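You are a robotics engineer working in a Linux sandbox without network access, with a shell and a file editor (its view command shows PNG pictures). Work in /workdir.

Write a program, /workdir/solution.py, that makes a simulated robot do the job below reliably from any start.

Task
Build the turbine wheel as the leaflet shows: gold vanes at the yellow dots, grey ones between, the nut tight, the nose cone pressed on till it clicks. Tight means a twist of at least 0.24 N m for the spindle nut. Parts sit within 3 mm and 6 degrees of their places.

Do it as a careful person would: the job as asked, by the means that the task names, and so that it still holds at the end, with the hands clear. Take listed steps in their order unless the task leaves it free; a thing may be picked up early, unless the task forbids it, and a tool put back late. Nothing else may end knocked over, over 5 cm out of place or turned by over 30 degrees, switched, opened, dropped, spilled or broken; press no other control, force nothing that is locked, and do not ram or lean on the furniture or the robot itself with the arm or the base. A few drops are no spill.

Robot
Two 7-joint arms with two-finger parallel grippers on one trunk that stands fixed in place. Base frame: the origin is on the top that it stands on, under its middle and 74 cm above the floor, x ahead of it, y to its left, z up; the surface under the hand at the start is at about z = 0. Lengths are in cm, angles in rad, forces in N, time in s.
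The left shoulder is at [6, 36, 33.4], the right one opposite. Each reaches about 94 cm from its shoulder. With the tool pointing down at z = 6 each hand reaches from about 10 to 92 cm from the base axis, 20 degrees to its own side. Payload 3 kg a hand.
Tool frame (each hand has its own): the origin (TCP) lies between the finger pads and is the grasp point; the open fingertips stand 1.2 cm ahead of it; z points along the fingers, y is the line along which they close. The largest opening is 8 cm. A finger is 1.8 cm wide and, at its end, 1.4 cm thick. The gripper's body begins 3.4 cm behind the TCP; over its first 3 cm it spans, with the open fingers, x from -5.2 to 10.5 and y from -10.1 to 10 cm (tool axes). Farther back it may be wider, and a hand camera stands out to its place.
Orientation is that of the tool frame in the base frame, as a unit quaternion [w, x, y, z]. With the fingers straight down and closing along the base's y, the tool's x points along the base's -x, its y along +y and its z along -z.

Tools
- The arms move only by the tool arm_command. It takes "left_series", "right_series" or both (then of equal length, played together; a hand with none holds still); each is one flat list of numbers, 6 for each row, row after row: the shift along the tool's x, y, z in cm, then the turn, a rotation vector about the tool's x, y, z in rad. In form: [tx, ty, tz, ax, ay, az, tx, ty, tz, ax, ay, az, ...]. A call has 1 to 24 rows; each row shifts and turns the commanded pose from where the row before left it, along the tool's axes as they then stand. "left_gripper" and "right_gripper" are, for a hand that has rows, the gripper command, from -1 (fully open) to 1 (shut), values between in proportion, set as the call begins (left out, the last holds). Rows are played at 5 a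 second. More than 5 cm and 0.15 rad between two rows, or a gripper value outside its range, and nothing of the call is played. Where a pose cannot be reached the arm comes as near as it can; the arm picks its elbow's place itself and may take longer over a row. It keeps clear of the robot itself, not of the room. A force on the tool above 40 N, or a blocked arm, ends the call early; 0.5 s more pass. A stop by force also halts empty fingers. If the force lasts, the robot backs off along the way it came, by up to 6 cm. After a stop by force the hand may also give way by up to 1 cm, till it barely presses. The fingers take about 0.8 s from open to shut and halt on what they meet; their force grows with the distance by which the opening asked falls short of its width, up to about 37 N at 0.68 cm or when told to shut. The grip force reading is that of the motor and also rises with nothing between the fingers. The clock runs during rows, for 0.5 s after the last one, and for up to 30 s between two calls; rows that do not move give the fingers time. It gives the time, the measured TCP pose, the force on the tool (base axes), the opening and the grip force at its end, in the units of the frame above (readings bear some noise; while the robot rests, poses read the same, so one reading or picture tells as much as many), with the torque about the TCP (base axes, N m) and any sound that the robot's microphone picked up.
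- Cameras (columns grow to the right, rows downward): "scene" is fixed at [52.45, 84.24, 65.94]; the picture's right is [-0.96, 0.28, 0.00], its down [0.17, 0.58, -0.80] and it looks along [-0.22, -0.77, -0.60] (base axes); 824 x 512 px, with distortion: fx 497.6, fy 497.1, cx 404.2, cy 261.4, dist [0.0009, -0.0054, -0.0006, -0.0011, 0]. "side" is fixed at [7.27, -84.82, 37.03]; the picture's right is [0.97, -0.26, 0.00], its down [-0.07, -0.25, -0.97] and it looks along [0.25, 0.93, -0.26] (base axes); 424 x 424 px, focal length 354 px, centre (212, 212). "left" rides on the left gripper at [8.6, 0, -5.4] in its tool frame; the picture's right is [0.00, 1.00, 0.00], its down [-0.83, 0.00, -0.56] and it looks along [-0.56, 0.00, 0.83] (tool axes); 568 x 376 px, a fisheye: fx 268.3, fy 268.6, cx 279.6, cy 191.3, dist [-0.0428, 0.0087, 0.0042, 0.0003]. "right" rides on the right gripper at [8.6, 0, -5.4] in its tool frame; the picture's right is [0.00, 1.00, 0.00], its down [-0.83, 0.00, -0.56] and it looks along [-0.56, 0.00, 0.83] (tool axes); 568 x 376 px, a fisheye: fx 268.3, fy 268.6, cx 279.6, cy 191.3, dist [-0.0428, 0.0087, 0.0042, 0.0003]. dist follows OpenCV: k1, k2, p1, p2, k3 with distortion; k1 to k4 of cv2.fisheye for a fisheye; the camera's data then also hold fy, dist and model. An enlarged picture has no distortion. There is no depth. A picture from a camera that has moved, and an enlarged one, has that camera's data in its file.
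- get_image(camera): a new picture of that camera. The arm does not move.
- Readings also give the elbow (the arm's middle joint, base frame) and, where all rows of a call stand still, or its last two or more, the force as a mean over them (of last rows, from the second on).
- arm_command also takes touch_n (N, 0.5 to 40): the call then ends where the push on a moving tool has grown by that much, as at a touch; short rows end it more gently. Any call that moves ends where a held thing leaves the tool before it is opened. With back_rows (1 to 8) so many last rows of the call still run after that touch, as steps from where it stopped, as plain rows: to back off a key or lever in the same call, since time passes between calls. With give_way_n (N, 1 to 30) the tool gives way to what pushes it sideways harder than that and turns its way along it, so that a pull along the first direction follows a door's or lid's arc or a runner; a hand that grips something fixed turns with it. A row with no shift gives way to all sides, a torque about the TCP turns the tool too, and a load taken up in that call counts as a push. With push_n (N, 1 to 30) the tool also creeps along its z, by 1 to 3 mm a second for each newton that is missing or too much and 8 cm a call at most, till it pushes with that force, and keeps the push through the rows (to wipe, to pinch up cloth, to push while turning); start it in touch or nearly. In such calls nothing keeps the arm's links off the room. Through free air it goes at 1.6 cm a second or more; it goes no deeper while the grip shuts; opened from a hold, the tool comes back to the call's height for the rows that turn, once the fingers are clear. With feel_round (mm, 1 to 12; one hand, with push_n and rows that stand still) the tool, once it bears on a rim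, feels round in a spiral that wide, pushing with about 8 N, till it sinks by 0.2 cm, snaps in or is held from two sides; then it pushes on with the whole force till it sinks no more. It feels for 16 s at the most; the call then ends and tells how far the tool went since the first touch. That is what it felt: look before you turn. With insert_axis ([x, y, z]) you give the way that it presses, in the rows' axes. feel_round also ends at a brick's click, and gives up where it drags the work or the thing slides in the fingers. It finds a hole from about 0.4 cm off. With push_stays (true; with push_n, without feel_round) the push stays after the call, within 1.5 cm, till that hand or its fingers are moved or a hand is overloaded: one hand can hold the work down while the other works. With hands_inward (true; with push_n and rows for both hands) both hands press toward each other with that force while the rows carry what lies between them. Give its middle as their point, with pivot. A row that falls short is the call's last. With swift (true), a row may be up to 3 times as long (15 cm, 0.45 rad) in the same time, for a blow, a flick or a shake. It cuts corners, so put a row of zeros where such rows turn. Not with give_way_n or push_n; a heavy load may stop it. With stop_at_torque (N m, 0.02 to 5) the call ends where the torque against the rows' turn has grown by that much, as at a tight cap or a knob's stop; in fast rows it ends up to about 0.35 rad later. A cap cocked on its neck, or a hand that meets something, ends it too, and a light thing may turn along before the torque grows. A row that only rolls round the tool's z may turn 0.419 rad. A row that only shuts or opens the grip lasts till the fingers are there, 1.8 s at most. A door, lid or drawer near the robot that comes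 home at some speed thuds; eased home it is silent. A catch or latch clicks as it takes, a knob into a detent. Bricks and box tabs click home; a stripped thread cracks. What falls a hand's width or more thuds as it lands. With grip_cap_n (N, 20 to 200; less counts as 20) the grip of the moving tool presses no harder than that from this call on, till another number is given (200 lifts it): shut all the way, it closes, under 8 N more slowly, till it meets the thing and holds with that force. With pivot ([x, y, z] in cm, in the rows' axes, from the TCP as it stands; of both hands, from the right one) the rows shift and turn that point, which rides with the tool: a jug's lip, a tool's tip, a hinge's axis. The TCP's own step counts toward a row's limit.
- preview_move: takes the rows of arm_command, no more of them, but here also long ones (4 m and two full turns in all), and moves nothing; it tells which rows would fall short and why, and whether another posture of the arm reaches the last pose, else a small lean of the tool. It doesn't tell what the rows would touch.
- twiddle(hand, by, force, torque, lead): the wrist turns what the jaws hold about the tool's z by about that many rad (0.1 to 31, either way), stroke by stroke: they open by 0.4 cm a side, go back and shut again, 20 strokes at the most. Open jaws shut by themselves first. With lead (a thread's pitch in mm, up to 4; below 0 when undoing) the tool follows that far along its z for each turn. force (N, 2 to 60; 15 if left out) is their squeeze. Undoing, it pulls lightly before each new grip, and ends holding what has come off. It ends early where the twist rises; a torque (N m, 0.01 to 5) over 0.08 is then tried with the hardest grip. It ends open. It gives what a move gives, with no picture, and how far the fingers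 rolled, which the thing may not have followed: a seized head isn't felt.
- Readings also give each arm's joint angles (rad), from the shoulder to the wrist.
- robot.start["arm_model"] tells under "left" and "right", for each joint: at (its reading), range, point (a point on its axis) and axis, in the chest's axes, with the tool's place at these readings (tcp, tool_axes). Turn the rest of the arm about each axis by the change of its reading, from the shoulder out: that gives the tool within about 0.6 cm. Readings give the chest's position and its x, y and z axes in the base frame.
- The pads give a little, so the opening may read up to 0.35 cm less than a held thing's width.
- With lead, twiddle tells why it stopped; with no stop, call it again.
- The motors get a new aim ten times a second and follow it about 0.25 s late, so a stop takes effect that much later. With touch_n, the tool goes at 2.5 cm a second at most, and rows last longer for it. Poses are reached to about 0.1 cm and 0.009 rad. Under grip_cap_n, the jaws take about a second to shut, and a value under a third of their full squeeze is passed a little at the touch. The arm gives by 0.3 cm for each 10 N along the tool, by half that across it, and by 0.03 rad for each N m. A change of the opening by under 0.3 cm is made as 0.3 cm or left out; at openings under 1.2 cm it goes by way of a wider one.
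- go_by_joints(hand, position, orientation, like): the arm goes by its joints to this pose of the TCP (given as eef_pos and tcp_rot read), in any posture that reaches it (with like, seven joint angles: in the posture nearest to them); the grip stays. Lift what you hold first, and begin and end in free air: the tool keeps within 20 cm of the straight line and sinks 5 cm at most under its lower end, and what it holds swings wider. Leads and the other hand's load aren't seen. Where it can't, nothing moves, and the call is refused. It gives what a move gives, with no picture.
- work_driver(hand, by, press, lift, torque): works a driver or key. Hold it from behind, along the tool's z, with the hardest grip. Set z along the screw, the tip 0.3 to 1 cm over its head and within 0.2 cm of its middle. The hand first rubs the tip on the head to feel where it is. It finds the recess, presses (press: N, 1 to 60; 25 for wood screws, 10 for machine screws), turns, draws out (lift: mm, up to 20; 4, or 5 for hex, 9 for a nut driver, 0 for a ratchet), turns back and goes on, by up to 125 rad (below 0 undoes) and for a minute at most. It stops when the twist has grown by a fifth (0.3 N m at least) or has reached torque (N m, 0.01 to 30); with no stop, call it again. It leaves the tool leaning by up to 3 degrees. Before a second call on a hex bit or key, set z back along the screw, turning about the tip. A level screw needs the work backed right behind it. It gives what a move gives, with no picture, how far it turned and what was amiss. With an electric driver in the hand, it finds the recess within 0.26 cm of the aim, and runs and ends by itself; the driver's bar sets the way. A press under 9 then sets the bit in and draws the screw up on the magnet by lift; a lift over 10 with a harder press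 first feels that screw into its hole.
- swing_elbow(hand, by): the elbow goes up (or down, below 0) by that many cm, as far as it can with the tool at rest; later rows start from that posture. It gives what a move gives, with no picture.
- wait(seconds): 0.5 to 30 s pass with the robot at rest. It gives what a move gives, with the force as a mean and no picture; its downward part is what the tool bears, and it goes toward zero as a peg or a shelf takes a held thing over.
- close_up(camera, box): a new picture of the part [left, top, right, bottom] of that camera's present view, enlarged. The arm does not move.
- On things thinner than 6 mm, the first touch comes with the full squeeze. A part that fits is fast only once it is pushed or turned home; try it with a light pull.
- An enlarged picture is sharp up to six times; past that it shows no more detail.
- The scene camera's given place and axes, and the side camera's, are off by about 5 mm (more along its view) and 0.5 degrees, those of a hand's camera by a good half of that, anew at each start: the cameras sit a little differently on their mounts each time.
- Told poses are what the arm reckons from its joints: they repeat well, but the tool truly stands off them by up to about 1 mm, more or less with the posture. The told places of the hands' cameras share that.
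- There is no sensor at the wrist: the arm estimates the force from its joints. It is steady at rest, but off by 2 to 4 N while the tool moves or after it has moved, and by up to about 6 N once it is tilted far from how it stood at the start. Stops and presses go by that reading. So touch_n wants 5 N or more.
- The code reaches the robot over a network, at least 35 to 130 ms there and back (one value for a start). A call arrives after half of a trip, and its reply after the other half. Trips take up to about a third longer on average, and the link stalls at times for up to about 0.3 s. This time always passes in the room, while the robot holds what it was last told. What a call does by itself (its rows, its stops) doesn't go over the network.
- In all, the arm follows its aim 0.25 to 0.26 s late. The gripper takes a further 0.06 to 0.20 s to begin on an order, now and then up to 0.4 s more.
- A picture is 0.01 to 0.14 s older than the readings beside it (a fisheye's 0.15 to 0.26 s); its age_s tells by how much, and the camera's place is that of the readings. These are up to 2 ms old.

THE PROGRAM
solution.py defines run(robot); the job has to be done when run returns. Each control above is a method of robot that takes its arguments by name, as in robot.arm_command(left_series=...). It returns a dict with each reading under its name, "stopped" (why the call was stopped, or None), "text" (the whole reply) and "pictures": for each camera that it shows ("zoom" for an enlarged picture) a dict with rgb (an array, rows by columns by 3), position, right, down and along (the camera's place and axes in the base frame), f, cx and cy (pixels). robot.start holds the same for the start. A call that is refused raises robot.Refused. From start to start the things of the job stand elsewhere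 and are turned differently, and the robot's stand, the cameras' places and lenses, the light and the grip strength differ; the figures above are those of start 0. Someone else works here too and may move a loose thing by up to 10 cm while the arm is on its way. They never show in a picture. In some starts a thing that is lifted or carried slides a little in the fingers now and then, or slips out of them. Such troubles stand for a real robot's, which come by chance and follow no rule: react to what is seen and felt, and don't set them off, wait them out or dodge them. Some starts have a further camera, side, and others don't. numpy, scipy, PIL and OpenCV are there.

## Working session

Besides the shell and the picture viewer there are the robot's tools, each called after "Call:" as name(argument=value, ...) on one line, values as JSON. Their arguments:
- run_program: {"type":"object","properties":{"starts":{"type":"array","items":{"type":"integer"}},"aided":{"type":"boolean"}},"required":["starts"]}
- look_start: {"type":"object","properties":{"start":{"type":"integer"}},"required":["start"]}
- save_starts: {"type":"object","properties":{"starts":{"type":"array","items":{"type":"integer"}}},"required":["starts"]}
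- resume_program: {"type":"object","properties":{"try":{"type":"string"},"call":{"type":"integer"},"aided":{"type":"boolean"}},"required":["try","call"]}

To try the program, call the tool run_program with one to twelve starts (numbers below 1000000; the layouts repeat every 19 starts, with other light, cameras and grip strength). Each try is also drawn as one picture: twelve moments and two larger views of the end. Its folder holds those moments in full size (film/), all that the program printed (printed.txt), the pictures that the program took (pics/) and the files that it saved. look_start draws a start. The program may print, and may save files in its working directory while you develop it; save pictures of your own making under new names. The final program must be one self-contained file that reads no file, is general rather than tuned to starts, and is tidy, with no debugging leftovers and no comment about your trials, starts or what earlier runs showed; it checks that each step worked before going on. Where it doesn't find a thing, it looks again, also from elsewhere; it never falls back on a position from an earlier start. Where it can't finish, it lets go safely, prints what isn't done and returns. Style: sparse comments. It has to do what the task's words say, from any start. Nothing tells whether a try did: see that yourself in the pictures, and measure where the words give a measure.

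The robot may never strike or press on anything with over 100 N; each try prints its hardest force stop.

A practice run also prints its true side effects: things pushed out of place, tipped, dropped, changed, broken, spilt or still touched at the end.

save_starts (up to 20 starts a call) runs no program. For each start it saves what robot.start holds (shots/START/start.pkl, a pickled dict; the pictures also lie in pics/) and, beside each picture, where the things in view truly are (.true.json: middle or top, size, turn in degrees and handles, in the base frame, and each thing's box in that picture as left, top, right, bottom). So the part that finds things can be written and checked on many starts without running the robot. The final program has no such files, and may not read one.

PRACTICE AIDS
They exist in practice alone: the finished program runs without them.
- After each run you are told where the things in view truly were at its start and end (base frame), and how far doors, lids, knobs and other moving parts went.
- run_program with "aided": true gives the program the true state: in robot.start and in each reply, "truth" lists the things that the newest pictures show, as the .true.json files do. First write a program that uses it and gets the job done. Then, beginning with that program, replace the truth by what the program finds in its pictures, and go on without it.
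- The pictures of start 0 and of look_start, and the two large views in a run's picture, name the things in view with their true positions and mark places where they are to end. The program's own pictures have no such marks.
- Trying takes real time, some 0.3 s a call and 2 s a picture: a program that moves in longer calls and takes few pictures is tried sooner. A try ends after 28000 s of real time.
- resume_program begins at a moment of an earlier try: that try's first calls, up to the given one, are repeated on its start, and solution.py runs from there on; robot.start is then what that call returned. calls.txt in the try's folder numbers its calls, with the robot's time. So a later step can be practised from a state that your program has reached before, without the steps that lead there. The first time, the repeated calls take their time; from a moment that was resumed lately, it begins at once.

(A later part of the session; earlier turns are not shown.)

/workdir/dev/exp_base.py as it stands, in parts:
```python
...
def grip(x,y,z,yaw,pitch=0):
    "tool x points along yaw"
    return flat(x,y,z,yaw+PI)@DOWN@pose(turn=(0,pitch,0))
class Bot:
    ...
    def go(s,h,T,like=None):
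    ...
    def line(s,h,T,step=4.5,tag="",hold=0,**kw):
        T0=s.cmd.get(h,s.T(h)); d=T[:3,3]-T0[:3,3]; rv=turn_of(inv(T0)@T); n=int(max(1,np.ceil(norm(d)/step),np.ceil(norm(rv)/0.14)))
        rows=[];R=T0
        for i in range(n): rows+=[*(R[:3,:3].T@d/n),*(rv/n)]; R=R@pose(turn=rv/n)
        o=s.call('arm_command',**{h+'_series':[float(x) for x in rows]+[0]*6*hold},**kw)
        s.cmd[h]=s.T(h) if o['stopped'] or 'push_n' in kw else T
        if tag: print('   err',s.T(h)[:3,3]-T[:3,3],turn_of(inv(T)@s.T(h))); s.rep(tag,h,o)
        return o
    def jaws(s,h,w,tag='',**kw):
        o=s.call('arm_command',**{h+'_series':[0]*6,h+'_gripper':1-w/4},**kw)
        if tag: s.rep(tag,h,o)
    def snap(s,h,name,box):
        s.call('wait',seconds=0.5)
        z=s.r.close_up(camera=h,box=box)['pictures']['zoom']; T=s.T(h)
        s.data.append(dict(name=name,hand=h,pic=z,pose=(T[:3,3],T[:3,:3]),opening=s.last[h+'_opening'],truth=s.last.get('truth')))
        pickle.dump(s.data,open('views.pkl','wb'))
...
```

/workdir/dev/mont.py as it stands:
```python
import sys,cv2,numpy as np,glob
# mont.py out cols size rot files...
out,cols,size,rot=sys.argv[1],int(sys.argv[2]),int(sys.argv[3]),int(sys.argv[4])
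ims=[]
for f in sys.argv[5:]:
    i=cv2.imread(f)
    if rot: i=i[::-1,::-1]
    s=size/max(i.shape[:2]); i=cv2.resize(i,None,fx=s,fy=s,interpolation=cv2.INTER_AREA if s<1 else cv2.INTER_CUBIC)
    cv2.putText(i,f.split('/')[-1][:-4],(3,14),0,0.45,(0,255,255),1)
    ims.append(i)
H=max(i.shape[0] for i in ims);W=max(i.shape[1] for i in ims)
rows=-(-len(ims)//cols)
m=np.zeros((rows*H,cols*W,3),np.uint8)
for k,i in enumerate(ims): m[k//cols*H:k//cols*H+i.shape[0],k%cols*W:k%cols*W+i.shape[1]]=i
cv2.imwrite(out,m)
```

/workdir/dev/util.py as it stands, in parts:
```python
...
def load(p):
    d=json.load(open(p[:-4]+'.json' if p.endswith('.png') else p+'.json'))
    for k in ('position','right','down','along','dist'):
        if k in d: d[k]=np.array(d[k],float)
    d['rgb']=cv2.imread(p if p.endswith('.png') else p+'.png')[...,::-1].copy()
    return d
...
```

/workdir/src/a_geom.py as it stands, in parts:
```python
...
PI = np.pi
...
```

```bash
cd /workdir; python3 dev/lay.py; cp dev/a.png dev/layouts.png; ls runs/006_start0/pics | grep png | wc -l; python3 dev/mont.py dev/m0.png 6 260 1 $(ls runs/006_start0/pics/*.png | head -42)
```

```text
0 [39.   1.5] near stand [10.7 13.1 15.  15.6] near base [21.2 25.4 26.9] yaw 54.0 128.0 12
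1 [37.  0.] near stand [12.6 13.3 13.7 14.5] near base [16.3 23.8 24.2] yaw 31.0 124.0 10
2 [38.25 -3.5 ] near stand [ 9.9 14.1 15.  18.2] near base [20.5 21.5 25.8] yaw 7.0 114.0 11
3 [38.   -0.25] near stand [12.3 13.4 14.3 15.2] near base [22.3 24.7 26.2] yaw 54.0 109.0 10
4 [37.25 10.  ] near stand [12.3 15.6 15.7 17. ] near base [20.3 24.6 26.4] yaw 15.0 160.0 10
5 [36.25 11.25] near stand [13.7 17.1 17.3 18.6] near base [19.5 24.4 27.9] yaw 2.0 149.0 10
6 [36.   -1.25] near stand [12.1 12.2 12.8 14.5] near base [18.1 19.6 27.2] yaw 28.0 119.0 10
7 [27.25  0.  ] near stand [12.2 13.4 14.4 16.9] near base [13.4 16.4 18.1] yaw 55.0 132.0 12
8 [31.5 -4.5] near stand [13.5 13.5 14.1 16.3] near base [21.2 24.8 25.5] yaw 9.0 133.0 10
9 [37.25 -5.75] near stand [11.4 11.4 13.8 16.9] near base [22.6 24.8 25.2] yaw 60.0 109.0 12
10 [36.75  0.25] near stand [11.3 13.3 15.3 15.8] near base [22.4 27.  27. ] yaw 58.0 158.0 11
11 [32.   25.25] near stand [10.2 11.1 11.5 18.8] near base [11.4 13.4 18. ] yaw 70.0 130.0 11
12 [37.    0.75] near stand [12.5 14.1 14.3 14.9] near base [20.2 25.5 26. ] yaw 25.0 101.0 11
13 [32.  5.] near stand [13.  14.6 18.7 18.9] near base [13.9 18.8 20.8] yaw 55.0 179.0 11
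14 [37.25 -9.5 ] near stand [10.8 12.  16.2 16.6] near base [15.2 19.3 21.8] yaw 4.0 167.0 9
15 [35.25 23.5 ] near stand [13.2 17.5 18.1 18.7] near base [11.4 13.4 21. ] yaw 58.0 117.0 12
16 [ 36.5  -10.75] near stand [12.6 14.  15.7 16.7] near base [15.4 21.6 25. ] yaw 42.0 174.0 11
17 [37.5  -0.75] near stand [11.3 12.8 16.4 17.5] near base [15.9 17.1 26.4] yaw 52.0 172.0 11
18 [36.75  0.5 ] near stand [11.7 11.8 13.2 15.1] near base [18.1 19.3 29.1] yaw 51.0 109.0 11
44
```

View /workdir/dev/layouts.png

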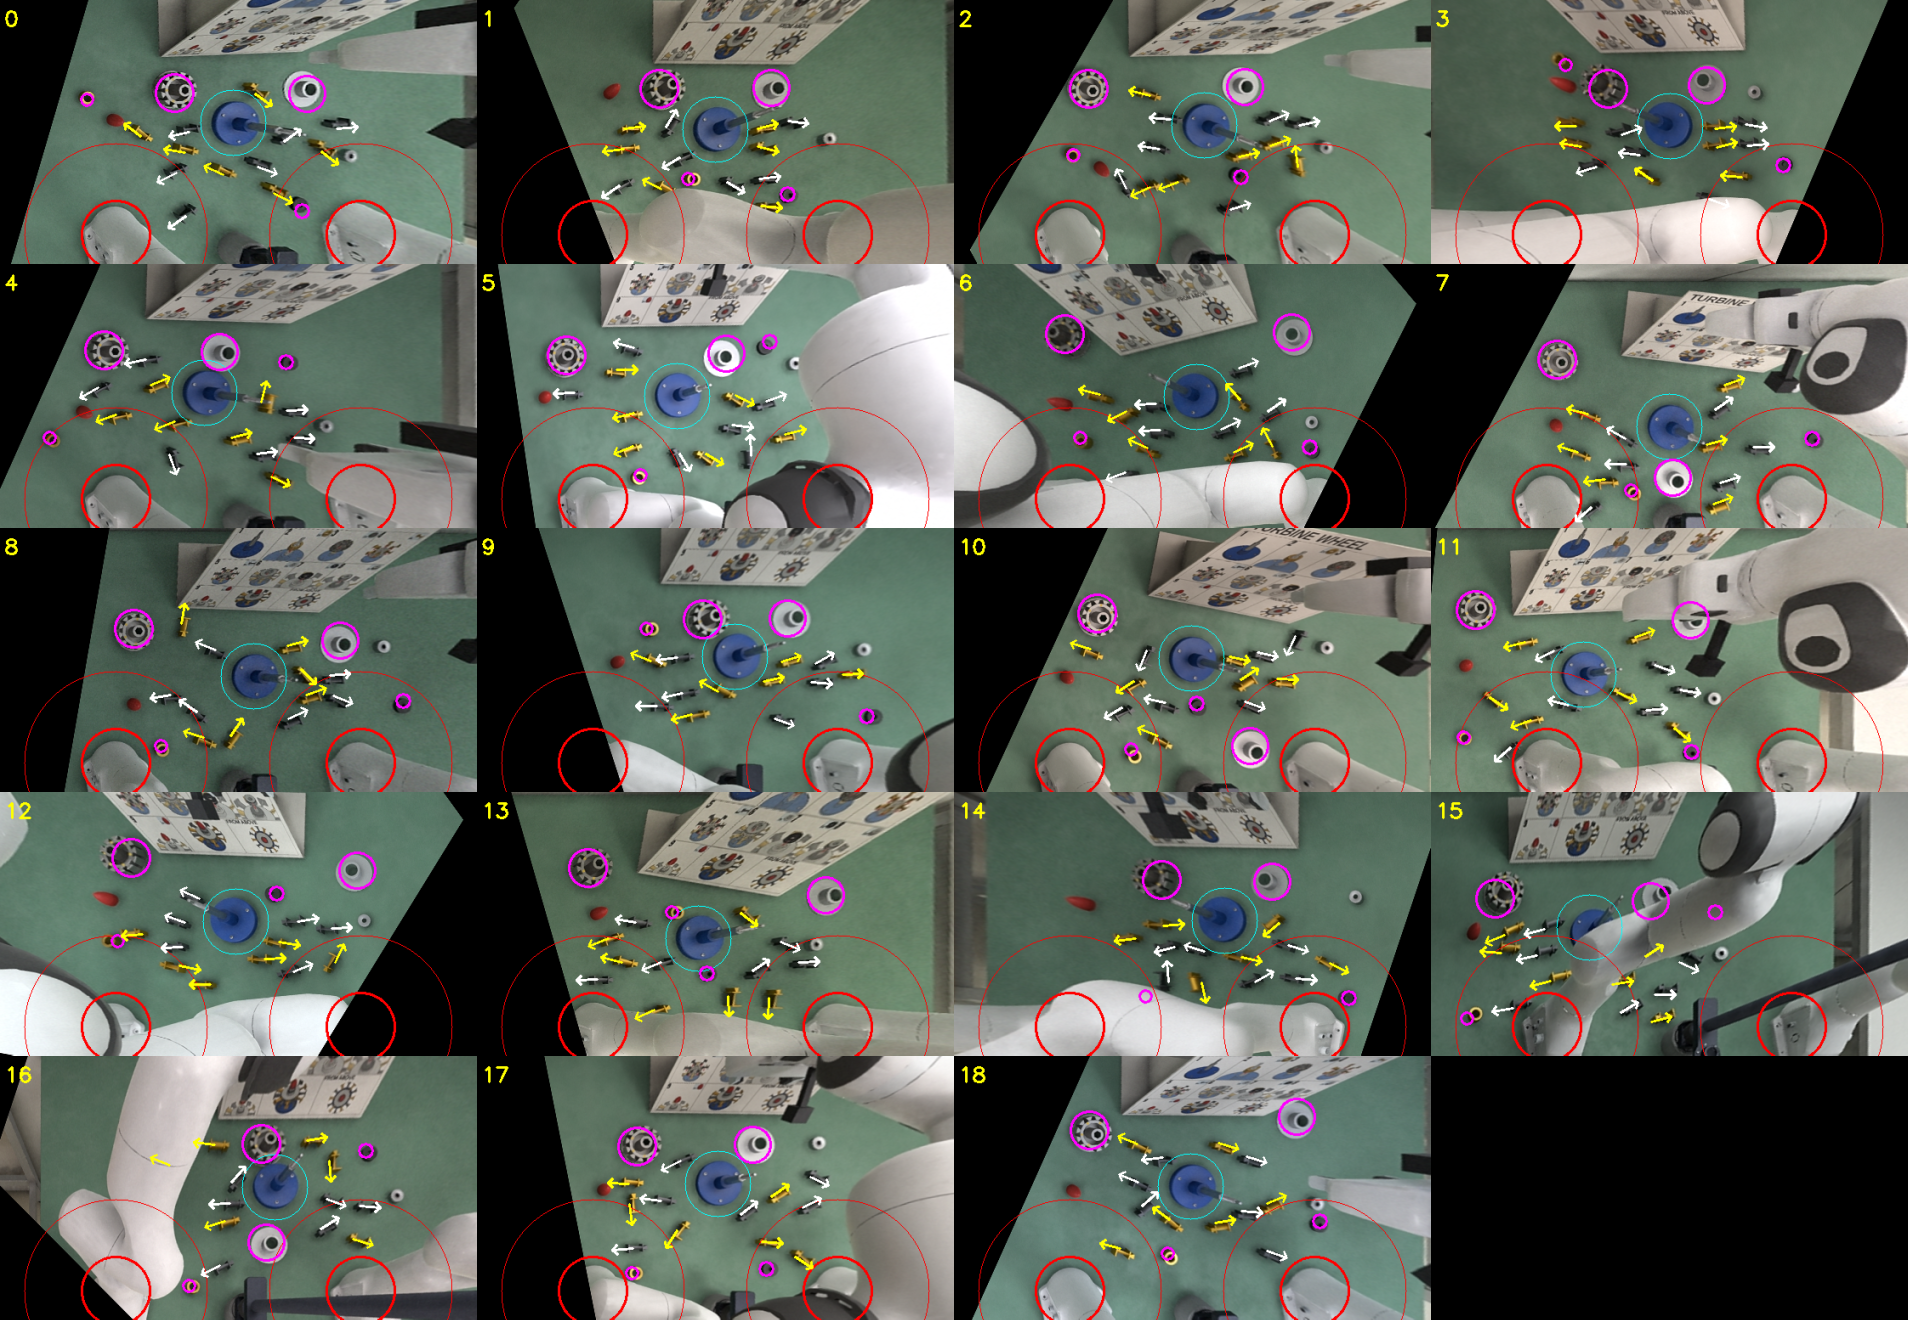

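View /workdir/dev/m0.png

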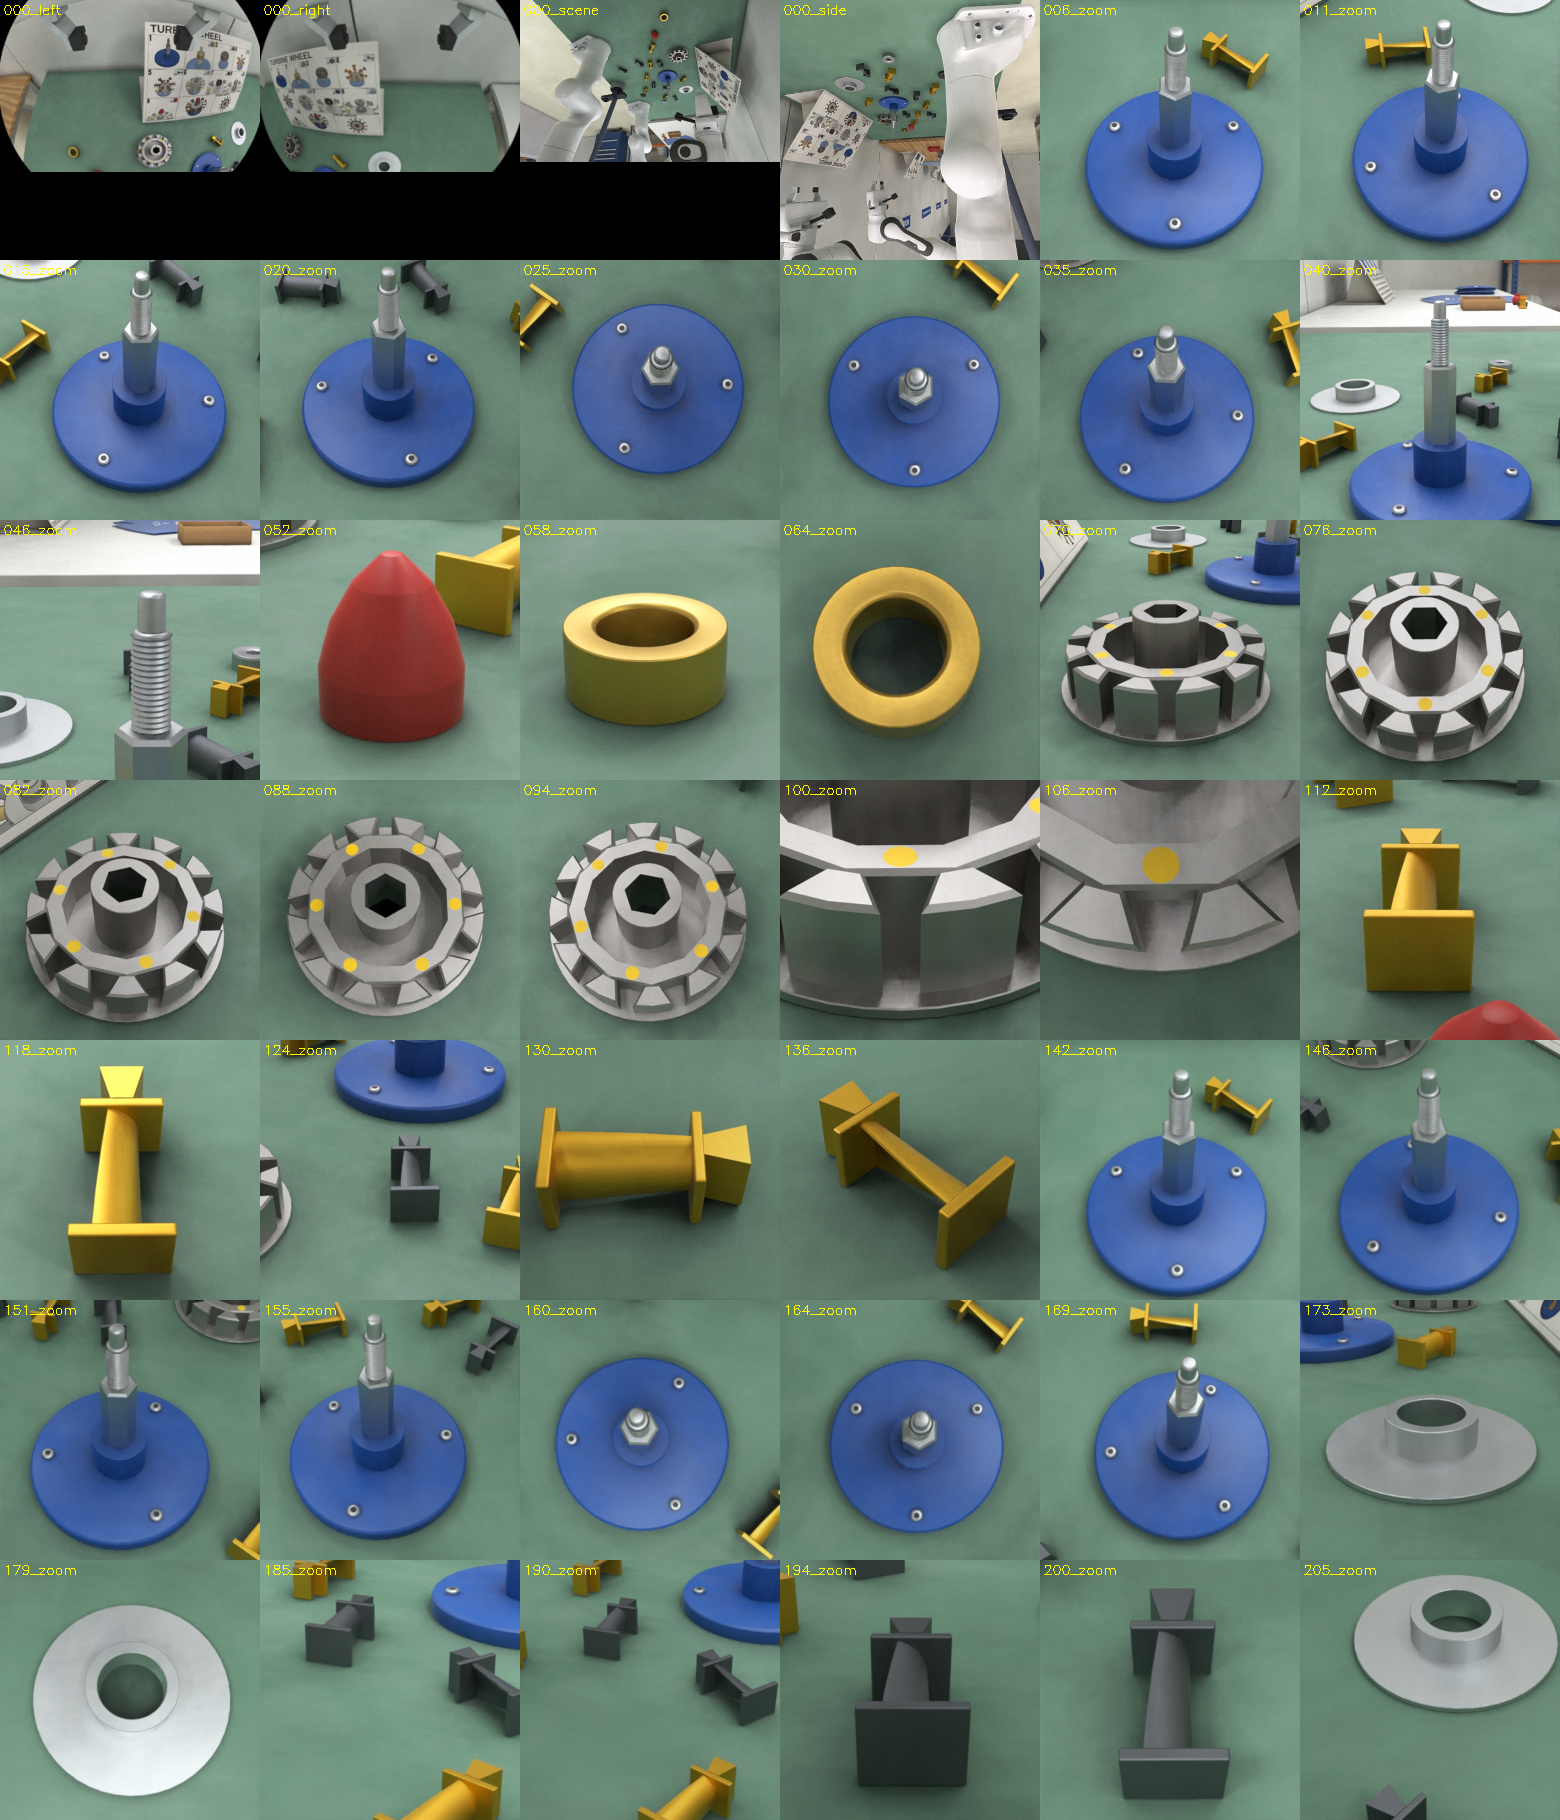

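```bash
cd /workdir; sed -n '/^def preview/,$p' runs/009_start0/solution.py; tail -40 runs/009_start0/printed.txt; python3 - <<'E'
import json
for t in json.load(open('/workdir/shots/0/pics/000_scene.true.json'))['things']: print(t)
E
```

```text
[{'name': 'turbine disc', 'centre': [37.5, 0.0, 7.7], 'size': [11.2, 11.2, 4.1], 'yaw': 90.0, 'tilt': 0, 'foot_top_z': [5.6, 9.7]}, {'name': 'gold turbine vane', 'centre': [37.5, 6.8, 6.8], 'size': [5.5, 2.6, 2.2], 'yaw': 90.0, 'tilt': 6, 'foot_top_z': [5.5, 8.2]}]
go 2.8 s dq [ 0.013  0.004 -0.015 -0.001 -0.012 -0.001  0.007] err [-0.02  0.07 -0.03] [ 0.002  0.    -0.   ] None
go 4.7 s dq [-0.052  0.004  0.052  0.003 -0.024 -0.009  0.023] err [ 0.11  0.01 -0.03] [-0.001  0.005 -0.   ] None
go 3.3 s dq [ 0.188  0.004 -0.19  -0.001 -0.005 -0.002  0.001] err [ 0.07  0.03 -0.04] [ 0.001  0.002 -0.003] None
go 6.5 s dq [-0.206 -0.     0.208  0.     0.012  0.001 -0.007] err [0.   0.02 0.03] [ 0.004  0.    -0.   ] None
   err [0.02 0.04 0.  ] [ 0.004  0.    -0.   ]
down [ 47.42 -20.31   1.8 ] F [0.9, -1.4, 0.5] M [0.15, 0.26, 0.21] op 7.0 0.0 {'stopped': None, 'time': 94.4}
shut [ 47.39 -20.36   1.8 ] F [0.8, -0.5, 0.8] M [0.1, 0.26, 0.13] op 4.73 37.1 {'stopped': None, 'time': 96.1}
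   err [-0.05  0.02 -0.01] [ 0.004  0.    -0.   ]
up [ 47.35 -20.33  17.99] F [1.5, -0.7, -2.3] M [0.09, 0.31, -0.1] op 4.73 36.9 {'stopped': None, 'time': 97.5}
go 1.8 s dq [-0.016  0.001  0.019 -0.001 -0.005  0.003  0.004] err [-0.02  0.03  0.01] [ 0.004  0.    -0.   ] None
   err [ 0.01 -0.03 -0.02] [ 0.004  0.    -0.   ]
lower [37.51 -0.01 11.98] F [1.4, 0.1, -1.1] M [0.04, 0.25, 0.21] op 4.73 36.6 {'stopped': None, 'time': 103.4}
   err [ 0.04  0.   -0.02] [ 0.004  0.    -0.   ]
lower [37.54  0.02 10.33] F [0.9, -1.4, -0.7] M [0.12, 0.22, 0.14] op 4.73 37.3 {'stopped': None, 'time': 106.3}
open [37.55  0.01 10.33] F [1.5, -2.3, 0.2] M [0.24, 0.3, 0.07] op 7.04 0.1 {'stopped': None, 'time': 108.7}
   err [-0.04 -0.04 -0.04] [ 0.002 -0.002 -0.   ]
up [37.46 -0.02 17.96] F [1.3, -1.2, 0.6] M [0.16, 0.26, 0.06] op 7.04 0.1 {'stopped': None, 'time': 109.7}
go 3.0 s dq [ 0.004  0.001 -0.005 -0.    -0.002  0.001 -0.003] err [ 0.   -0.01  0.  ] [-0.004  0.    -0.004] None
go 2.6 s dq [ 0.011  0.002 -0.01  -0.    -0.007  0.001  0.006] err [-0.05 -0.04 -0.04] [-0.002  0.002  0.002] None
Traceback (most recent call last):
  File "solution.py", line 273, in run
    b.go(h,grip(35,20,25,PI));b.go(h,grip(13,-18.9,18,0)); b.jaws(h,6)
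                              ~~~~^^^^^^^^^^^^^^^^^^^^^^^
  File "solution.py", line 239, in go
    o=s.call('go_by_joints',hand=h,position=T[:3,3].tolist(),orientation=[w,x,y,z],like=like.tolist())
  File "solution.py", line 230, in call
    o=getattr(s.r,n)(**kw); s.last.update(o); return o
Refused: it found no way there; nothing moved
{'name': 'brass sleeve', 'centre': [45.7, 44.4, 0.8], 'size': [3.8, 3.8, 1.6], 'yaw': -49.0, 'tilt': 0, 'foot_top_z': [0.0, 1.6], 'box': [354, 444, 381, 474]}
{'name': 'turbine disc', 'centre': [47.7, 18.6, 2.1], 'size': [11.2, 11.2, 4.1], 'yaw': 90.0, 'tilt': 0, 'foot_top_z': [0.0, 4.1], 'box': [292, 312, 354, 364]}
{'name': 'gold turbine vane', 'centre': [23.7, 4.4, 1.1], 'size': [5.5, 2.6, 2.2], 'yaw': 67.0, 'tilt': 0, 'foot_top_z': [0.0, 2.2], 'box': [417, 256, 429, 280]}
{'name': 'grey turbine vane', 'centre': [24.1, 18.2, 1.1], 'size': [5.5, 2.6, 2.2], 'yaw': 117.0, 'tilt': 0, 'foot_top_z': [0.0, 2.2], 'box': [432, 298, 460, 324]}
{'name': 'gold turbine vane', 'centre': [30.2, 15.6, 1.1], 'size': [5.5, 2.6, 2.2], 'yaw': 81.0, 'tilt': 0, 'foot_top_z': [0.0, 2.2], 'box': [403, 293, 419, 321]}
{'name': 'grey turbine vane', 'centre': [36.1, 14.3, 1.1], 'size': [5.5, 2.6, 2.2], 'yaw': 101.0, 'tilt': 0, 'foot_top_z': [0.0, 2.2], 'box': [370, 295, 391, 323]}
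{'name': 'gold turbine vane', 'centre': [35.0, 28.6, 1.1], 'size': [5.5, 2.6, 2.2], 'yaw': 54.0, 'tilt': 0, 'foot_top_z': [0.0, 2.2], 'box': [394, 344, 416, 378]}
{'name': 'grey turbine vane', 'centre': [11.5, 15.5, 1.1], 'size': [5.5, 2.6, 2.2], 'yaw': 126.0, 'tilt': 0, 'foot_top_z': [0.0, 2.2], 'box': [484, 278, 514, 301]}
{'name': 'gold turbine vane', 'centre': [18.1, -10.5, 1.1], 'size': [5.5, 2.6, 2.2], 'yaw': -117.0, 'tilt': 0, 'foot_top_z': [0.0, 2.2], 'box': [420, 218, 432, 238]}
{'name': 'grey turbine vane', 'centre': [25.9, -5.8, 1.1], 'size': [5.5, 2.6, 2.2], 'yaw': -109.0, 'tilt': 0, 'foot_top_z': [0.0, 2.2], 'box': [394, 233, 406, 254]}
{'name': 'gold turbine vane', 'centre': [47.4, -5.1, 1.1], 'size': [5.5, 2.6, 2.2], 'yaw': -127.0, 'tilt': 0, 'foot_top_z': [0.0, 2.2], 'box': [296, 250, 318, 273]}
{'name': 'grey turbine vane', 'centre': [33.4, -13.5, 1.1], 'size': [5.5, 2.6, 2.2], 'yaw': -56.0, 'tilt': 0, 'foot_top_z': [0.0, 2.2], 'box': [348, 221, 371, 239]}
{'name': 'gold turbine vane', 'centre': [30.4, -24.6, 1.1], 'size': [5.5, 2.6, 2.2], 'yaw': -128.0, 'tilt': 0, 'foot_top_z': [0.0, 2.2], 'box': [355, 197, 371, 215]}
{'name': 'grey turbine vane', 'centre': [37.2, -29.1, 1.1], 'size': [5.5, 2.6, 2.2], 'yaw': -86.0, 'tilt': 0, 'foot_top_z': [0.0, 2.2], 'box': [324, 193, 338, 210]}
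{'name': 'cover plate', 'centre': [47.4, -20.4, 1.0], 'size': [10.8, 10.8, 1.9], 'yaw': -8.0, 'tilt': 0, 'foot_top_z': [0.0, 1.9], 'box': [275, 216, 320, 242]}
{'name': 'thick washer', 'centre': [13.0, -18.9, 0.5], 'size': [4.4, 4.4, 0.9], 'yaw': -145.0, 'tilt': 0, 'foot_top_z': [0.0, 0.9], 'box': [425, 204, 442, 215]}
```

```bash
cd /workdir; sed -n '/^def run/,$p' runs/009_start0/solution.py; ls runs/006_start0/pics/*.png | tail -3; python3 dev/mont.py dev/m0.png 4 400 1 runs/009_start0/pics/*.png $(ls runs/006_start0/pics/*.png | tail -2)
```

```text
def run(robot):
    b=Bot(robot); h='left'; S=(37.5,0.02)
    HAND=[190,215,370,376]
    print([t for t in b.last['truth'] if t['centre'][2]>4])
    b.go(h,grip(30,55,30,PI)); h='right'
    b.go(h,grip(33,-39,9,PI/2+PI+0.6,0.3)); b.snap(h,'nut',[160,0,400,240])
    b.go(h,grip(36,-33,8,0.3,-0.2)); b.snap(h,'nut',[160,60,400,300])
    b.go(h,grip(47.4,-20.35,18,PI)); b.jaws(h,7)
    b.line(h,grip(47.4,-20.35,1.8,PI),2,'down'); b.jaws(h,0,'shut')
    b.line(h,grip(47.4,-20.35,18,PI),tag='up'); b.snap(h,'cover',[100,100,460,376])
    b.go(h,grip(*S,18,PI)); b.line(h,grip(*S,12,PI),1,'lower',touch_n=8); b.snap(h,'cover',[100,100,460,376])
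    b.line(h,grip(*S,10.35,PI),0.3,'lower',touch_n=8); b.snap(h,'cover',[100,100,460,376])
    b.jaws(h,7,'open'); b.line(h,grip(*S,18,PI),tag='up'); b.snap(h,'cover_on',[160,80,400,320])
    b.go(h,grip(35,-55,35,PI)); h='left'
    b.go(h,grip(35,20,25,PI));b.go(h,grip(13,-18.9,18,0)); b.jaws(h,6)
    b.line(h,grip(13,-18.9,7,0),2,'down'); b.snap(h,'washer',[220,130,340,250])
    b.line(h,grip(13,-18.9,1.35,0),2,'down'); b.jaws(h,0,'shut')
    b.line(h,grip(13,-18.9,18,0),tag='up'); b.snap(h,'washer',HAND)
    b.go(h,grip(*S,18,PI/2)); b.snap(h,'washer',[160,100,400,376])
    b.line(h,grip(*S,11.2,PI/2),0.5,'lower',touch_n=6); b.snap(h,'washer',HAND)
    b.jaws(h,6,'open'); b.line(h,grip(*S,18,PI/2),tag='up'); b.snap(h,'washer_on',[200,110,360,270])
    print([t for t in b.last['truth'] if t['centre'][2]>4])
runs/006_start0/pics/205_zoom.png
runs/006_start0/pics/211_zoom.png
runs/006_start0/pics/217_zoom.png
```

View /workdir/dev/m0.png

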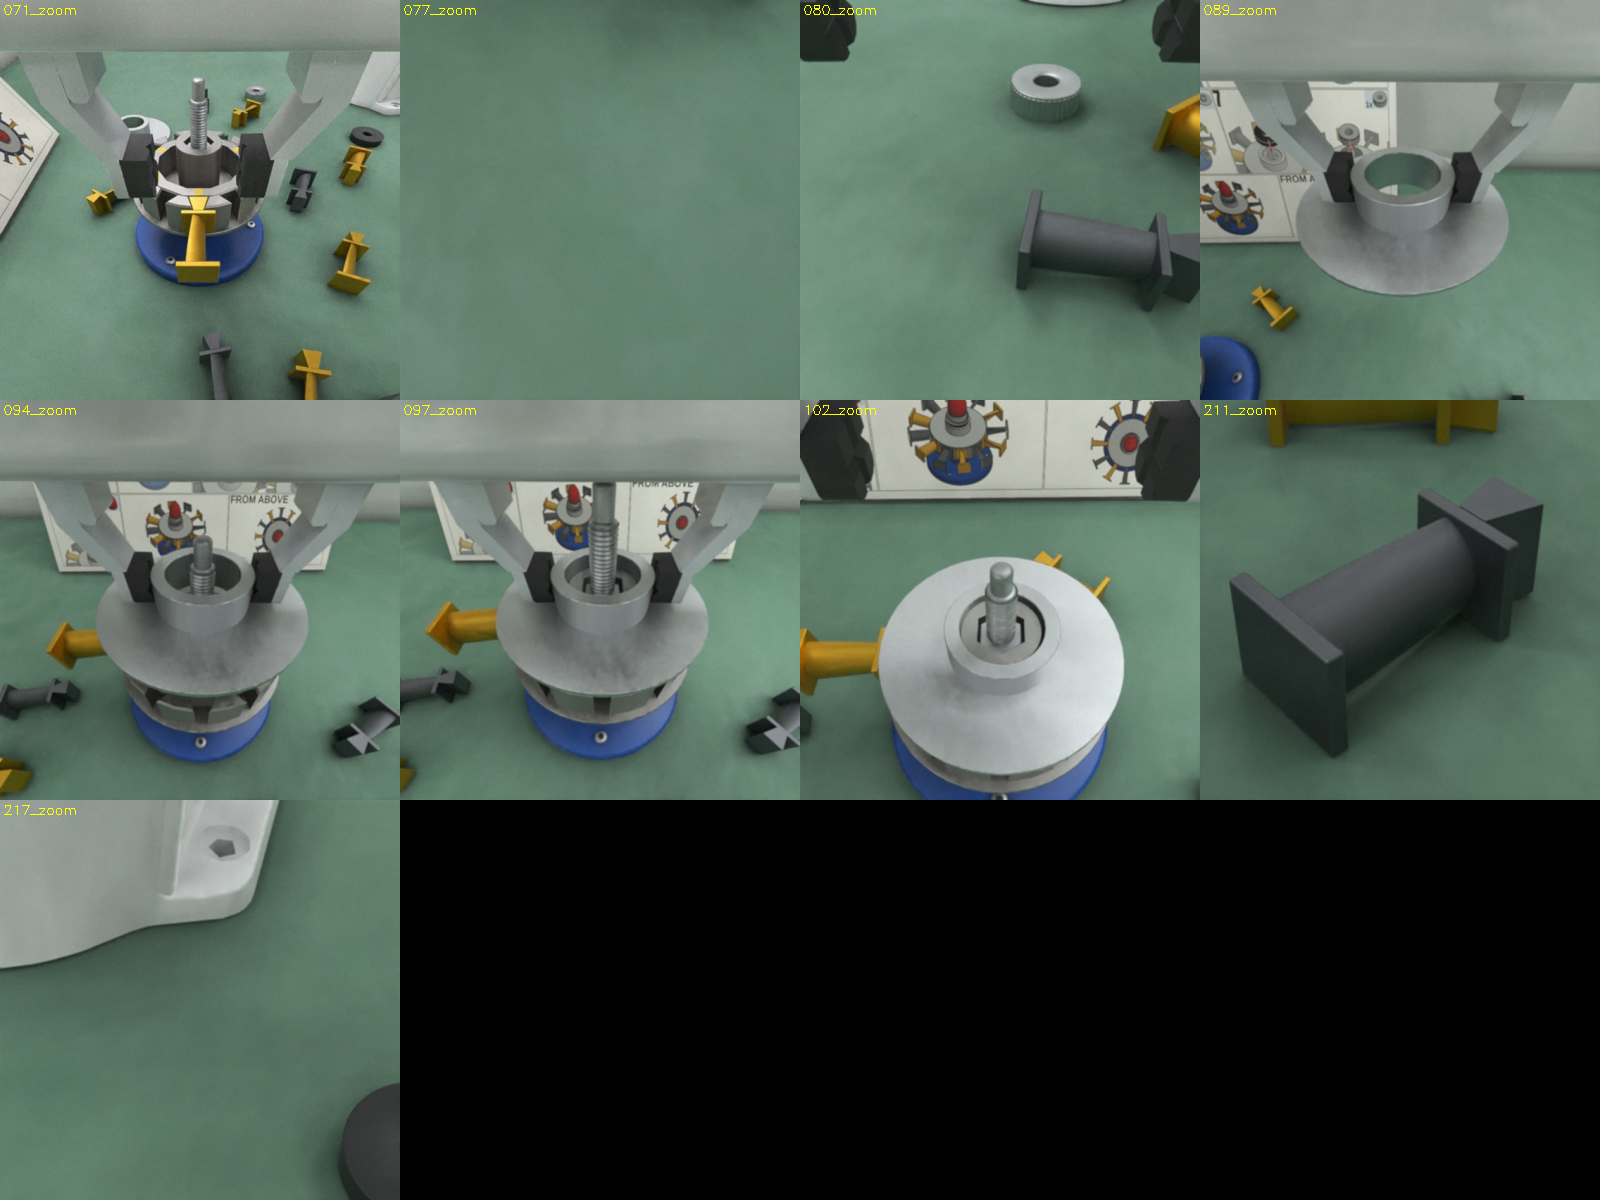

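```bash
cd /workdir; cat src/a_geom.py src/c_arm.py dev/exp_base.py > solution.py; cat >> solution.py <<'E'
def run(robot):
    b=Bot(robot); h='left'; S=(37.5,0.02)
    HAND=[190,215,370,376]
    W=(13,-18.9)
    for yaw in (1.2,0.8,1.6,0.4,2.0):
        try:
            b.go(h,grip(*W,7,yaw)); print('yaw',yaw); break
        except Exception as e: print(yaw,e)
    b.jaws(h,6); b.snap(h,'washer',[220,130,340,250])
    b.line(h,grip(*W,1.35,yaw),2,'down'); b.jaws(h,0,'shut')
    b.line(h,grip(W[0]+3,W[1]+4,8,yaw),tag='up');b.line(h,grip(W[0]+6,W[1]+8,18,yaw),tag='up'); b.snap(h,'washer',HAND)
    b.go(h,grip(*S,18,PI/2)); b.snap(h,'washer',[160,100,400,376])
    b.line(h,grip(*S,15.5,PI/2),1,'lower',touch_n=6); b.snap(h,'washer',HAND)
    b.line(h,grip(*S,11.4,PI/2),0.5,'lower',touch_n=6); b.snap(h,'washer',HAND)
    b.jaws(h,6,'open'); b.line(h,grip(*S,18,PI/2),tag='up'); b.snap(h,'washer_on',[200,110,360,270])
    print([t for t in b.last['truth'] if t['centre'][2]>4])
    b.go(h,grip(35,40,25,PI))
    N=(27.65,-33.2); h='right'
    b.go(h,grip(*N,8,0.0)); b.jaws(h,6); b.snap(h,'nut',[220,130,340,250])
    b.line(h,grip(*N,1.35,0),2,'down'); b.jaws(h,0,'shut')
    b.line(h,grip(*N,18,0),tag='up'); b.snap(h,'nut',HAND)
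    b.go(h,grip(*S,18,-PI/2)); b.snap(h,'nut',[160,100,400,376])
    b.line(h,grip(*S,15.5,-PI/2),1,'lower',touch_n=6); b.snap(h,'nut',HAND)
    o=b.line(h,grip(*S,12.4,-PI/2),0.25,'lower',touch_n=6); print(o['text']); b.snap(h,'nut',HAND)
    print([t for t in b.last['truth'] if t['centre'][2]>4])
E
```

```text
(no output)
```

Call:
resume_program(try="runs/009_start0", call=84, aided=true)

```text
start 0: the program crashed; ended at 119 s after 9 calls; force stops 0; side effects: none; picture: runs/013_start0/film.png
truly, at the start (base frame, cm): brass sleeve middle [45.7, 44.4, 0.8], turned -49.0 degrees; turbine disc middle [47.7, 18.6, 2.1], turned 90.0 degrees; gold turbine vane middle [23.7, 4.4, 1.1], turned 67.0 degrees; grey turbine vane middle [24.1, 18.2, 1.1], turned 117.0 degrees; gold turbine vane middle [30.2, 15.6, 1.1], turned 81.0 degrees; grey turbine vane middle [36.1, 14.3, 1.1], turned 101.0 degrees; gold turbine vane middle [35.0, 28.6, 1.1], turned 54.0 degrees; grey turbine vane middle [11.5, 15.5, 1.1], turned 126.0 degrees; gold turbine vane middle [18.1, -10.5, 1.1], turned -117.0 degrees; grey turbine vane middle [25.9, -5.8, 1.1], turned -109.0 degrees; gold turbine vane middle [47.4, -5.1, 1.1], turned -127.0 degrees; grey turbine vane middle [33.4, -13.5, 1.1], turned -56.0 degrees; gold turbine vane middle [30.4, -24.6, 1.1], turned -128.0 degrees; grey turbine vane middle [37.2, -29.1, 1.1], turned -86.0 degrees; cover plate middle [47.4, -20.4, 1.0], turned -8.0 degrees; thick washer middle [13.0, -18.9, 0.5], turned -145.0 degrees
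truly, at the end (base frame, cm): turbine disc middle [37.5, 0.0, 7.7], turned 90.0 degrees; gold turbine vane middle [23.7, 4.4, 1.1], turned 67.0 degrees; grey turbine vane middle [24.1, 18.2, 1.1], turned 117.0 degrees; gold turbine vane middle [30.2, 15.6, 1.1], turned 81.0 degrees; grey turbine vane middle [36.1, 14.3, 1.1], turned 101.0 degrees; gold turbine vane middle [37.5, 6.8, 6.9], turned 90.0 degrees; grey turbine vane middle [11.5, 15.5, 1.1], turned 126.0 degrees; gold turbine vane middle [18.1, -10.5, 1.1], turned -117.0 degrees; grey turbine vane middle [25.9, -5.8, 1.1], turned -109.0 degrees; gold turbine vane middle [47.4, -5.1, 1.1], turned -127.0 degrees; grey turbine vane middle [33.4, -13.5, 1.1], turned -56.0 degrees; gold turbine vane middle [30.4, -24.6, 1.1], turned -128.0 degrees; grey turbine vane middle [37.2, -29.1, 1.1], turned -86.0 degrees; cover plate middle [37.5, -0.1, 9.1], turned -8.0 degrees; thick washer middle [13.0, -18.9, 0.5], turned -145.0 degrees; spindle nut middle [27.6, -33.2, 0.7], turned 70.0 degrees
1.2 it found no way there; nothing moved
0.8 it found no way there; nothing moved
1.6 it found no way there; nothing moved
0.4 it found no way there; nothing moved
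2.0 it found no way there; nothing moved
Traceback (most recent call last):
  File "solution.py", line 276, in run
    b.line(h,grip(*W,1.35,yaw),2,'down'); b.jaws(h,0,'shut')
    ~~~~~~^^^^^^^^^^^^^^^^^^^^^^^^^^^^^^
  File "solution.py", line 247, in line
    o=s.call('arm_command',**{h+'_series':[float(x) for x in rows]+[0]*6*hold},**kw)
  File "solution.py", line 230, in call
    o=getattr(s.r,n)(**kw); s.last.update(o); return o
Refused: series must be a list of 6 to 144 entries
```

```bash
cd /workdir; python3 - <<'E'
s=open('solution.py').read()
s=s.replace("    W=(13,-18.9)\n","    W=(13,-18.9); b.go('right',grip(10,-78,35,PI/2))\n")
s=s.replace("    N=(27.65,-33.2); h='right'\n","    N=(27.65,-33.2); h='right'; b.go(h,grip(38,-45,25,PI))\n")
s=s.replace("b.go(h,grip(*N,8,0.0)); b.jaws(h,6); b.snap(h,'nut',[220,130,340,250])\n    b.line(h,grip(*N,1.35,0),2,'down'); b.jaws(h,0,'shut')\n    b.line(h,grip(*N,18,0),tag='up'); b.snap(h,'nut',HAND)",
"b.go(h,grip(35,-55,35,PI));b.go(h,grip(10,-78,35,PI/2)); h='left'; b.go(h,grip(*N,8,PI/2)); b.jaws(h,6); b.snap(h,'nut',[220,130,340,250])\n    b.line(h,grip(*N,1.35,PI/2),2,'down'); b.jaws(h,0,'shut')\n    b.line(h,grip(*N,18,PI/2),tag='up'); b.snap(h,'nut',HAND)")
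s=s.replace("-PI/2)","PI/2)").replace("; b.go(h,grip(38,-45,25,PI))","").replace("b.go(h,grip(35,-55,35,PI));b.go(h,grip(10,-78,35,PI/2)); ","").replace("    b.go(h,grip(35,40,25,PI))\n","")
open('solution.py','w').write(s)
E
sed -n '/^def run/,$p' solution.py
```

```text
def run(robot):
    b=Bot(robot); h='left'; S=(37.5,0.02)
    HAND=[190,215,370,376]
    W=(13,-18.9); b.go('right',grip(10,-78,35,PI/2))
    for yaw in (1.2,0.8,1.6,0.4,2.0):
        try:
            b.go(h,grip(*W,7,yaw)); print('yaw',yaw); break
        except Exception as e: print(yaw,e)
    b.jaws(h,6); b.snap(h,'washer',[220,130,340,250])
    b.line(h,grip(*W,1.35,yaw),2,'down'); b.jaws(h,0,'shut')
    b.line(h,grip(W[0]+3,W[1]+4,8,yaw),tag='up');b.line(h,grip(W[0]+6,W[1]+8,18,yaw),tag='up'); b.snap(h,'washer',HAND)
    b.go(h,grip(*S,18,PI/2)); b.snap(h,'washer',[160,100,400,376])
    b.line(h,grip(*S,15.5,PI/2),1,'lower',touch_n=6); b.snap(h,'washer',HAND)
    b.line(h,grip(*S,11.4,PI/2),0.5,'lower',touch_n=6); b.snap(h,'washer',HAND)
    b.jaws(h,6,'open'); b.line(h,grip(*S,18,PI/2),tag='up'); b.snap(h,'washer_on',[200,110,360,270])
    print([t for t in b.last['truth'] if t['centre'][2]>4])
    N=(27.65,-33.2); h='right'
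    h='left'; b.go(h,grip(*N,8,PI/2)); b.jaws(h,6); b.snap(h,'nut',[220,130,340,250])
    b.line(h,grip(*N,1.35,PI/2),2,'down'); b.jaws(h,0,'shut')
    b.line(h,grip(*N,18,PI/2),tag='up'); b.snap(h,'nut',HAND)
    b.go(h,grip(*S,18,PI/2)); b.snap(h,'nut',[160,100,400,376])
    b.line(h,grip(*S,15.5,PI/2),1,'lower',touch_n=6); b.snap(h,'nut',HAND)
    o=b.line(h,grip(*S,12.4,PI/2),0.25,'lower',touch_n=6); print(o['text']); b.snap(h,'nut',HAND)
    print([t for t in b.last['truth'] if t['centre'][2]>4])
```

Call:
resume_program(try="runs/009_start0", call=84, aided=true)

```text
start 0: the program crashed; ended at 142 s after 25 calls; force stops 0; side effects: none; picture: runs/014_start0/film.png
truly, at the start (base frame, cm): brass sleeve middle [45.7, 44.4, 0.8], turned -49.0 degrees; turbine disc middle [47.7, 18.6, 2.1], turned 90.0 degrees; gold turbine vane middle [23.7, 4.4, 1.1], turned 67.0 degrees; grey turbine vane middle [24.1, 18.2, 1.1], turned 117.0 degrees; gold turbine vane middle [30.2, 15.6, 1.1], turned 81.0 degrees; grey turbine vane middle [36.1, 14.3, 1.1], turned 101.0 degrees; gold turbine vane middle [35.0, 28.6, 1.1], turned 54.0 degrees; grey turbine vane middle [11.5, 15.5, 1.1], turned 126.0 degrees; gold turbine vane middle [18.1, -10.5, 1.1], turned -117.0 degrees; grey turbine vane middle [25.9, -5.8, 1.1], turned -109.0 degrees; gold turbine vane middle [47.4, -5.1, 1.1], turned -127.0 degrees; grey turbine vane middle [33.4, -13.5, 1.1], turned -56.0 degrees; gold turbine vane middle [30.4, -24.6, 1.1], turned -128.0 degrees; grey turbine vane middle [37.2, -29.1, 1.1], turned -86.0 degrees; cover plate middle [47.4, -20.4, 1.0], turned -8.0 degrees; thick washer middle [13.0, -18.9, 0.5], turned -145.0 degrees
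truly, at the end (base frame, cm): turbine disc middle [37.5, 0.0, 7.7], turned 90.0 degrees; gold turbine vane middle [23.7, 4.4, 1.1], turned 67.0 degrees; grey turbine vane middle [24.1, 18.2, 1.1], turned 117.0 degrees; gold turbine vane middle [30.2, 15.6, 1.1], turned 81.0 degrees; grey turbine vane middle [36.1, 14.3, 1.1], turned 101.0 degrees; gold turbine vane middle [37.5, 6.8, 6.9], turned 90.0 degrees; grey turbine vane middle [11.5, 15.5, 1.1], turned 126.0 degrees; gold turbine vane middle [18.1, -10.5, 1.1], turned -117.0 degrees; grey turbine vane middle [25.9, -5.8, 1.1], turned -109.0 degrees; gold turbine vane middle [47.4, -5.1, 1.1], turned -127.0 degrees; grey turbine vane middle [33.4, -13.5, 1.1], turned -56.0 degrees; gold turbine vane middle [30.4, -24.6, 1.1], turned -128.0 degrees; grey turbine vane middle [37.2, -29.1, 1.1], turned -86.0 degrees; cover plate middle [37.5, -0.1, 9.1], turned -8.0 degrees; thick washer middle [37.5, 0.0, 10.5], turned -124.0 degrees; spindle nut middle [27.6, -33.2, 0.7], turned 70.0 degrees
0.12, 0.1] op 4.32 37.0 {'stopped': None, 'time': 126.0}
   err [-0.03 -0.   -0.03] [0.002 0.004 0.002]
up [ 15.97 -14.9    7.97] F [0.8, -1.1, -1.3] M [0.26, 0.07, 0.0] op 4.32 36.7 {'stopped': None, 'time': 126.9}
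   err [-0.03  0.06 -0.04] [ 0.002  0.001 -0.001]
up [ 18.97 -10.84  17.96] F [0.1, -0.7, -0.2] M [0.08, 0.04, 0.0] op 4.32 36.9 {'stopped': None, 'time': 128.1}
go 1.7 s dq [ 0.177 -0.    -0.177  0.     0.011  0.    -0.006] err [0.02 0.02 0.02] [-0.     0.    -0.003] None
   err [0.01 0.02 0.02] [-0.     0.    -0.003]
lower [37.51  0.04 15.52] F [0.3, -0.4, 0.4] M [0.33, 0.07, 0.11] op 4.32 37.0 {'stopped': None, 'time': 133.6}
   err [ 0.05 -0.02  0.01] [-0.     0.    -0.003]
lower [37.55  0.   11.41] F [0.8, -0.4, 0.6] M [0.34, 0.22, 0.09] op 4.32 36.8 {'stopped': None, 'time': 137.2}
open [37.54  0.01 11.39] F [0.8, -0.4, 1.4] M [0.34, 0.23, 0.09] op 6.02 0.0 {'stopped': None, 'time': 139.5}
   err [-0.01  0.04 -0.05] [-0.003  0.    -0.003]
up [37.49  0.06 17.95] F [1.8, -0.5, 0.2] M [0.06, 0.16, 0.0] op 6.02 0.1 {'stopped': None, 'time': 140.5}
[{'name': 'turbine disc', 'centre': [37.5, 0.0, 7.7], 'size': [11.2, 11.2, 4.1], 'yaw': 90.0, 'tilt': 0, 'foot_top_z': [5.6, 9.7]}, {'name': 'gold turbine vane', 'centre': [37.5, 6.8, 6.9], 'size': [5.5, 2.6, 2.2], 'yaw': 90.0, 'tilt': 4, 'foot_top_z': [5.6, 8.2]}, {'name': 'cover plate', 'centre': [37.5, -0.1, 9.1], 'size': [10.8, 10.8, 1.9], 'yaw': -8.0, 'tilt': 0, 'foot_top_z': [8.1, 10.1]}, {'name': 'thick washer', 'centre': [37.5, 0.0, 10.5], 'size': [4.4, 4.4, 0.9], 'yaw': -124.0, 'tilt': 0, 'foot_top_z': [10.0, 10.9]}]
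Traceback (most recent call last):
  File "solution.py", line 284, in run
    h='left'; b.go(h,grip(*N,8,PI/2)); b.jaws(h,6); b.snap(h,'nut',[220,130,340,250])
              ~~~~^^^^^^^^^^^^^^^^^^^
  File "solution.py", line 239, in go
    o=s.call('go_by_joints',hand=h,position=T[:3,3].tolist(),orientation=[w,x,y,z],like=like.tolist())
  File "solution.py", line 230, in call
    o=getattr(s.r,n)(**kw); s.last.update(o); return o
Refused: it found no way there; nothing moved
```

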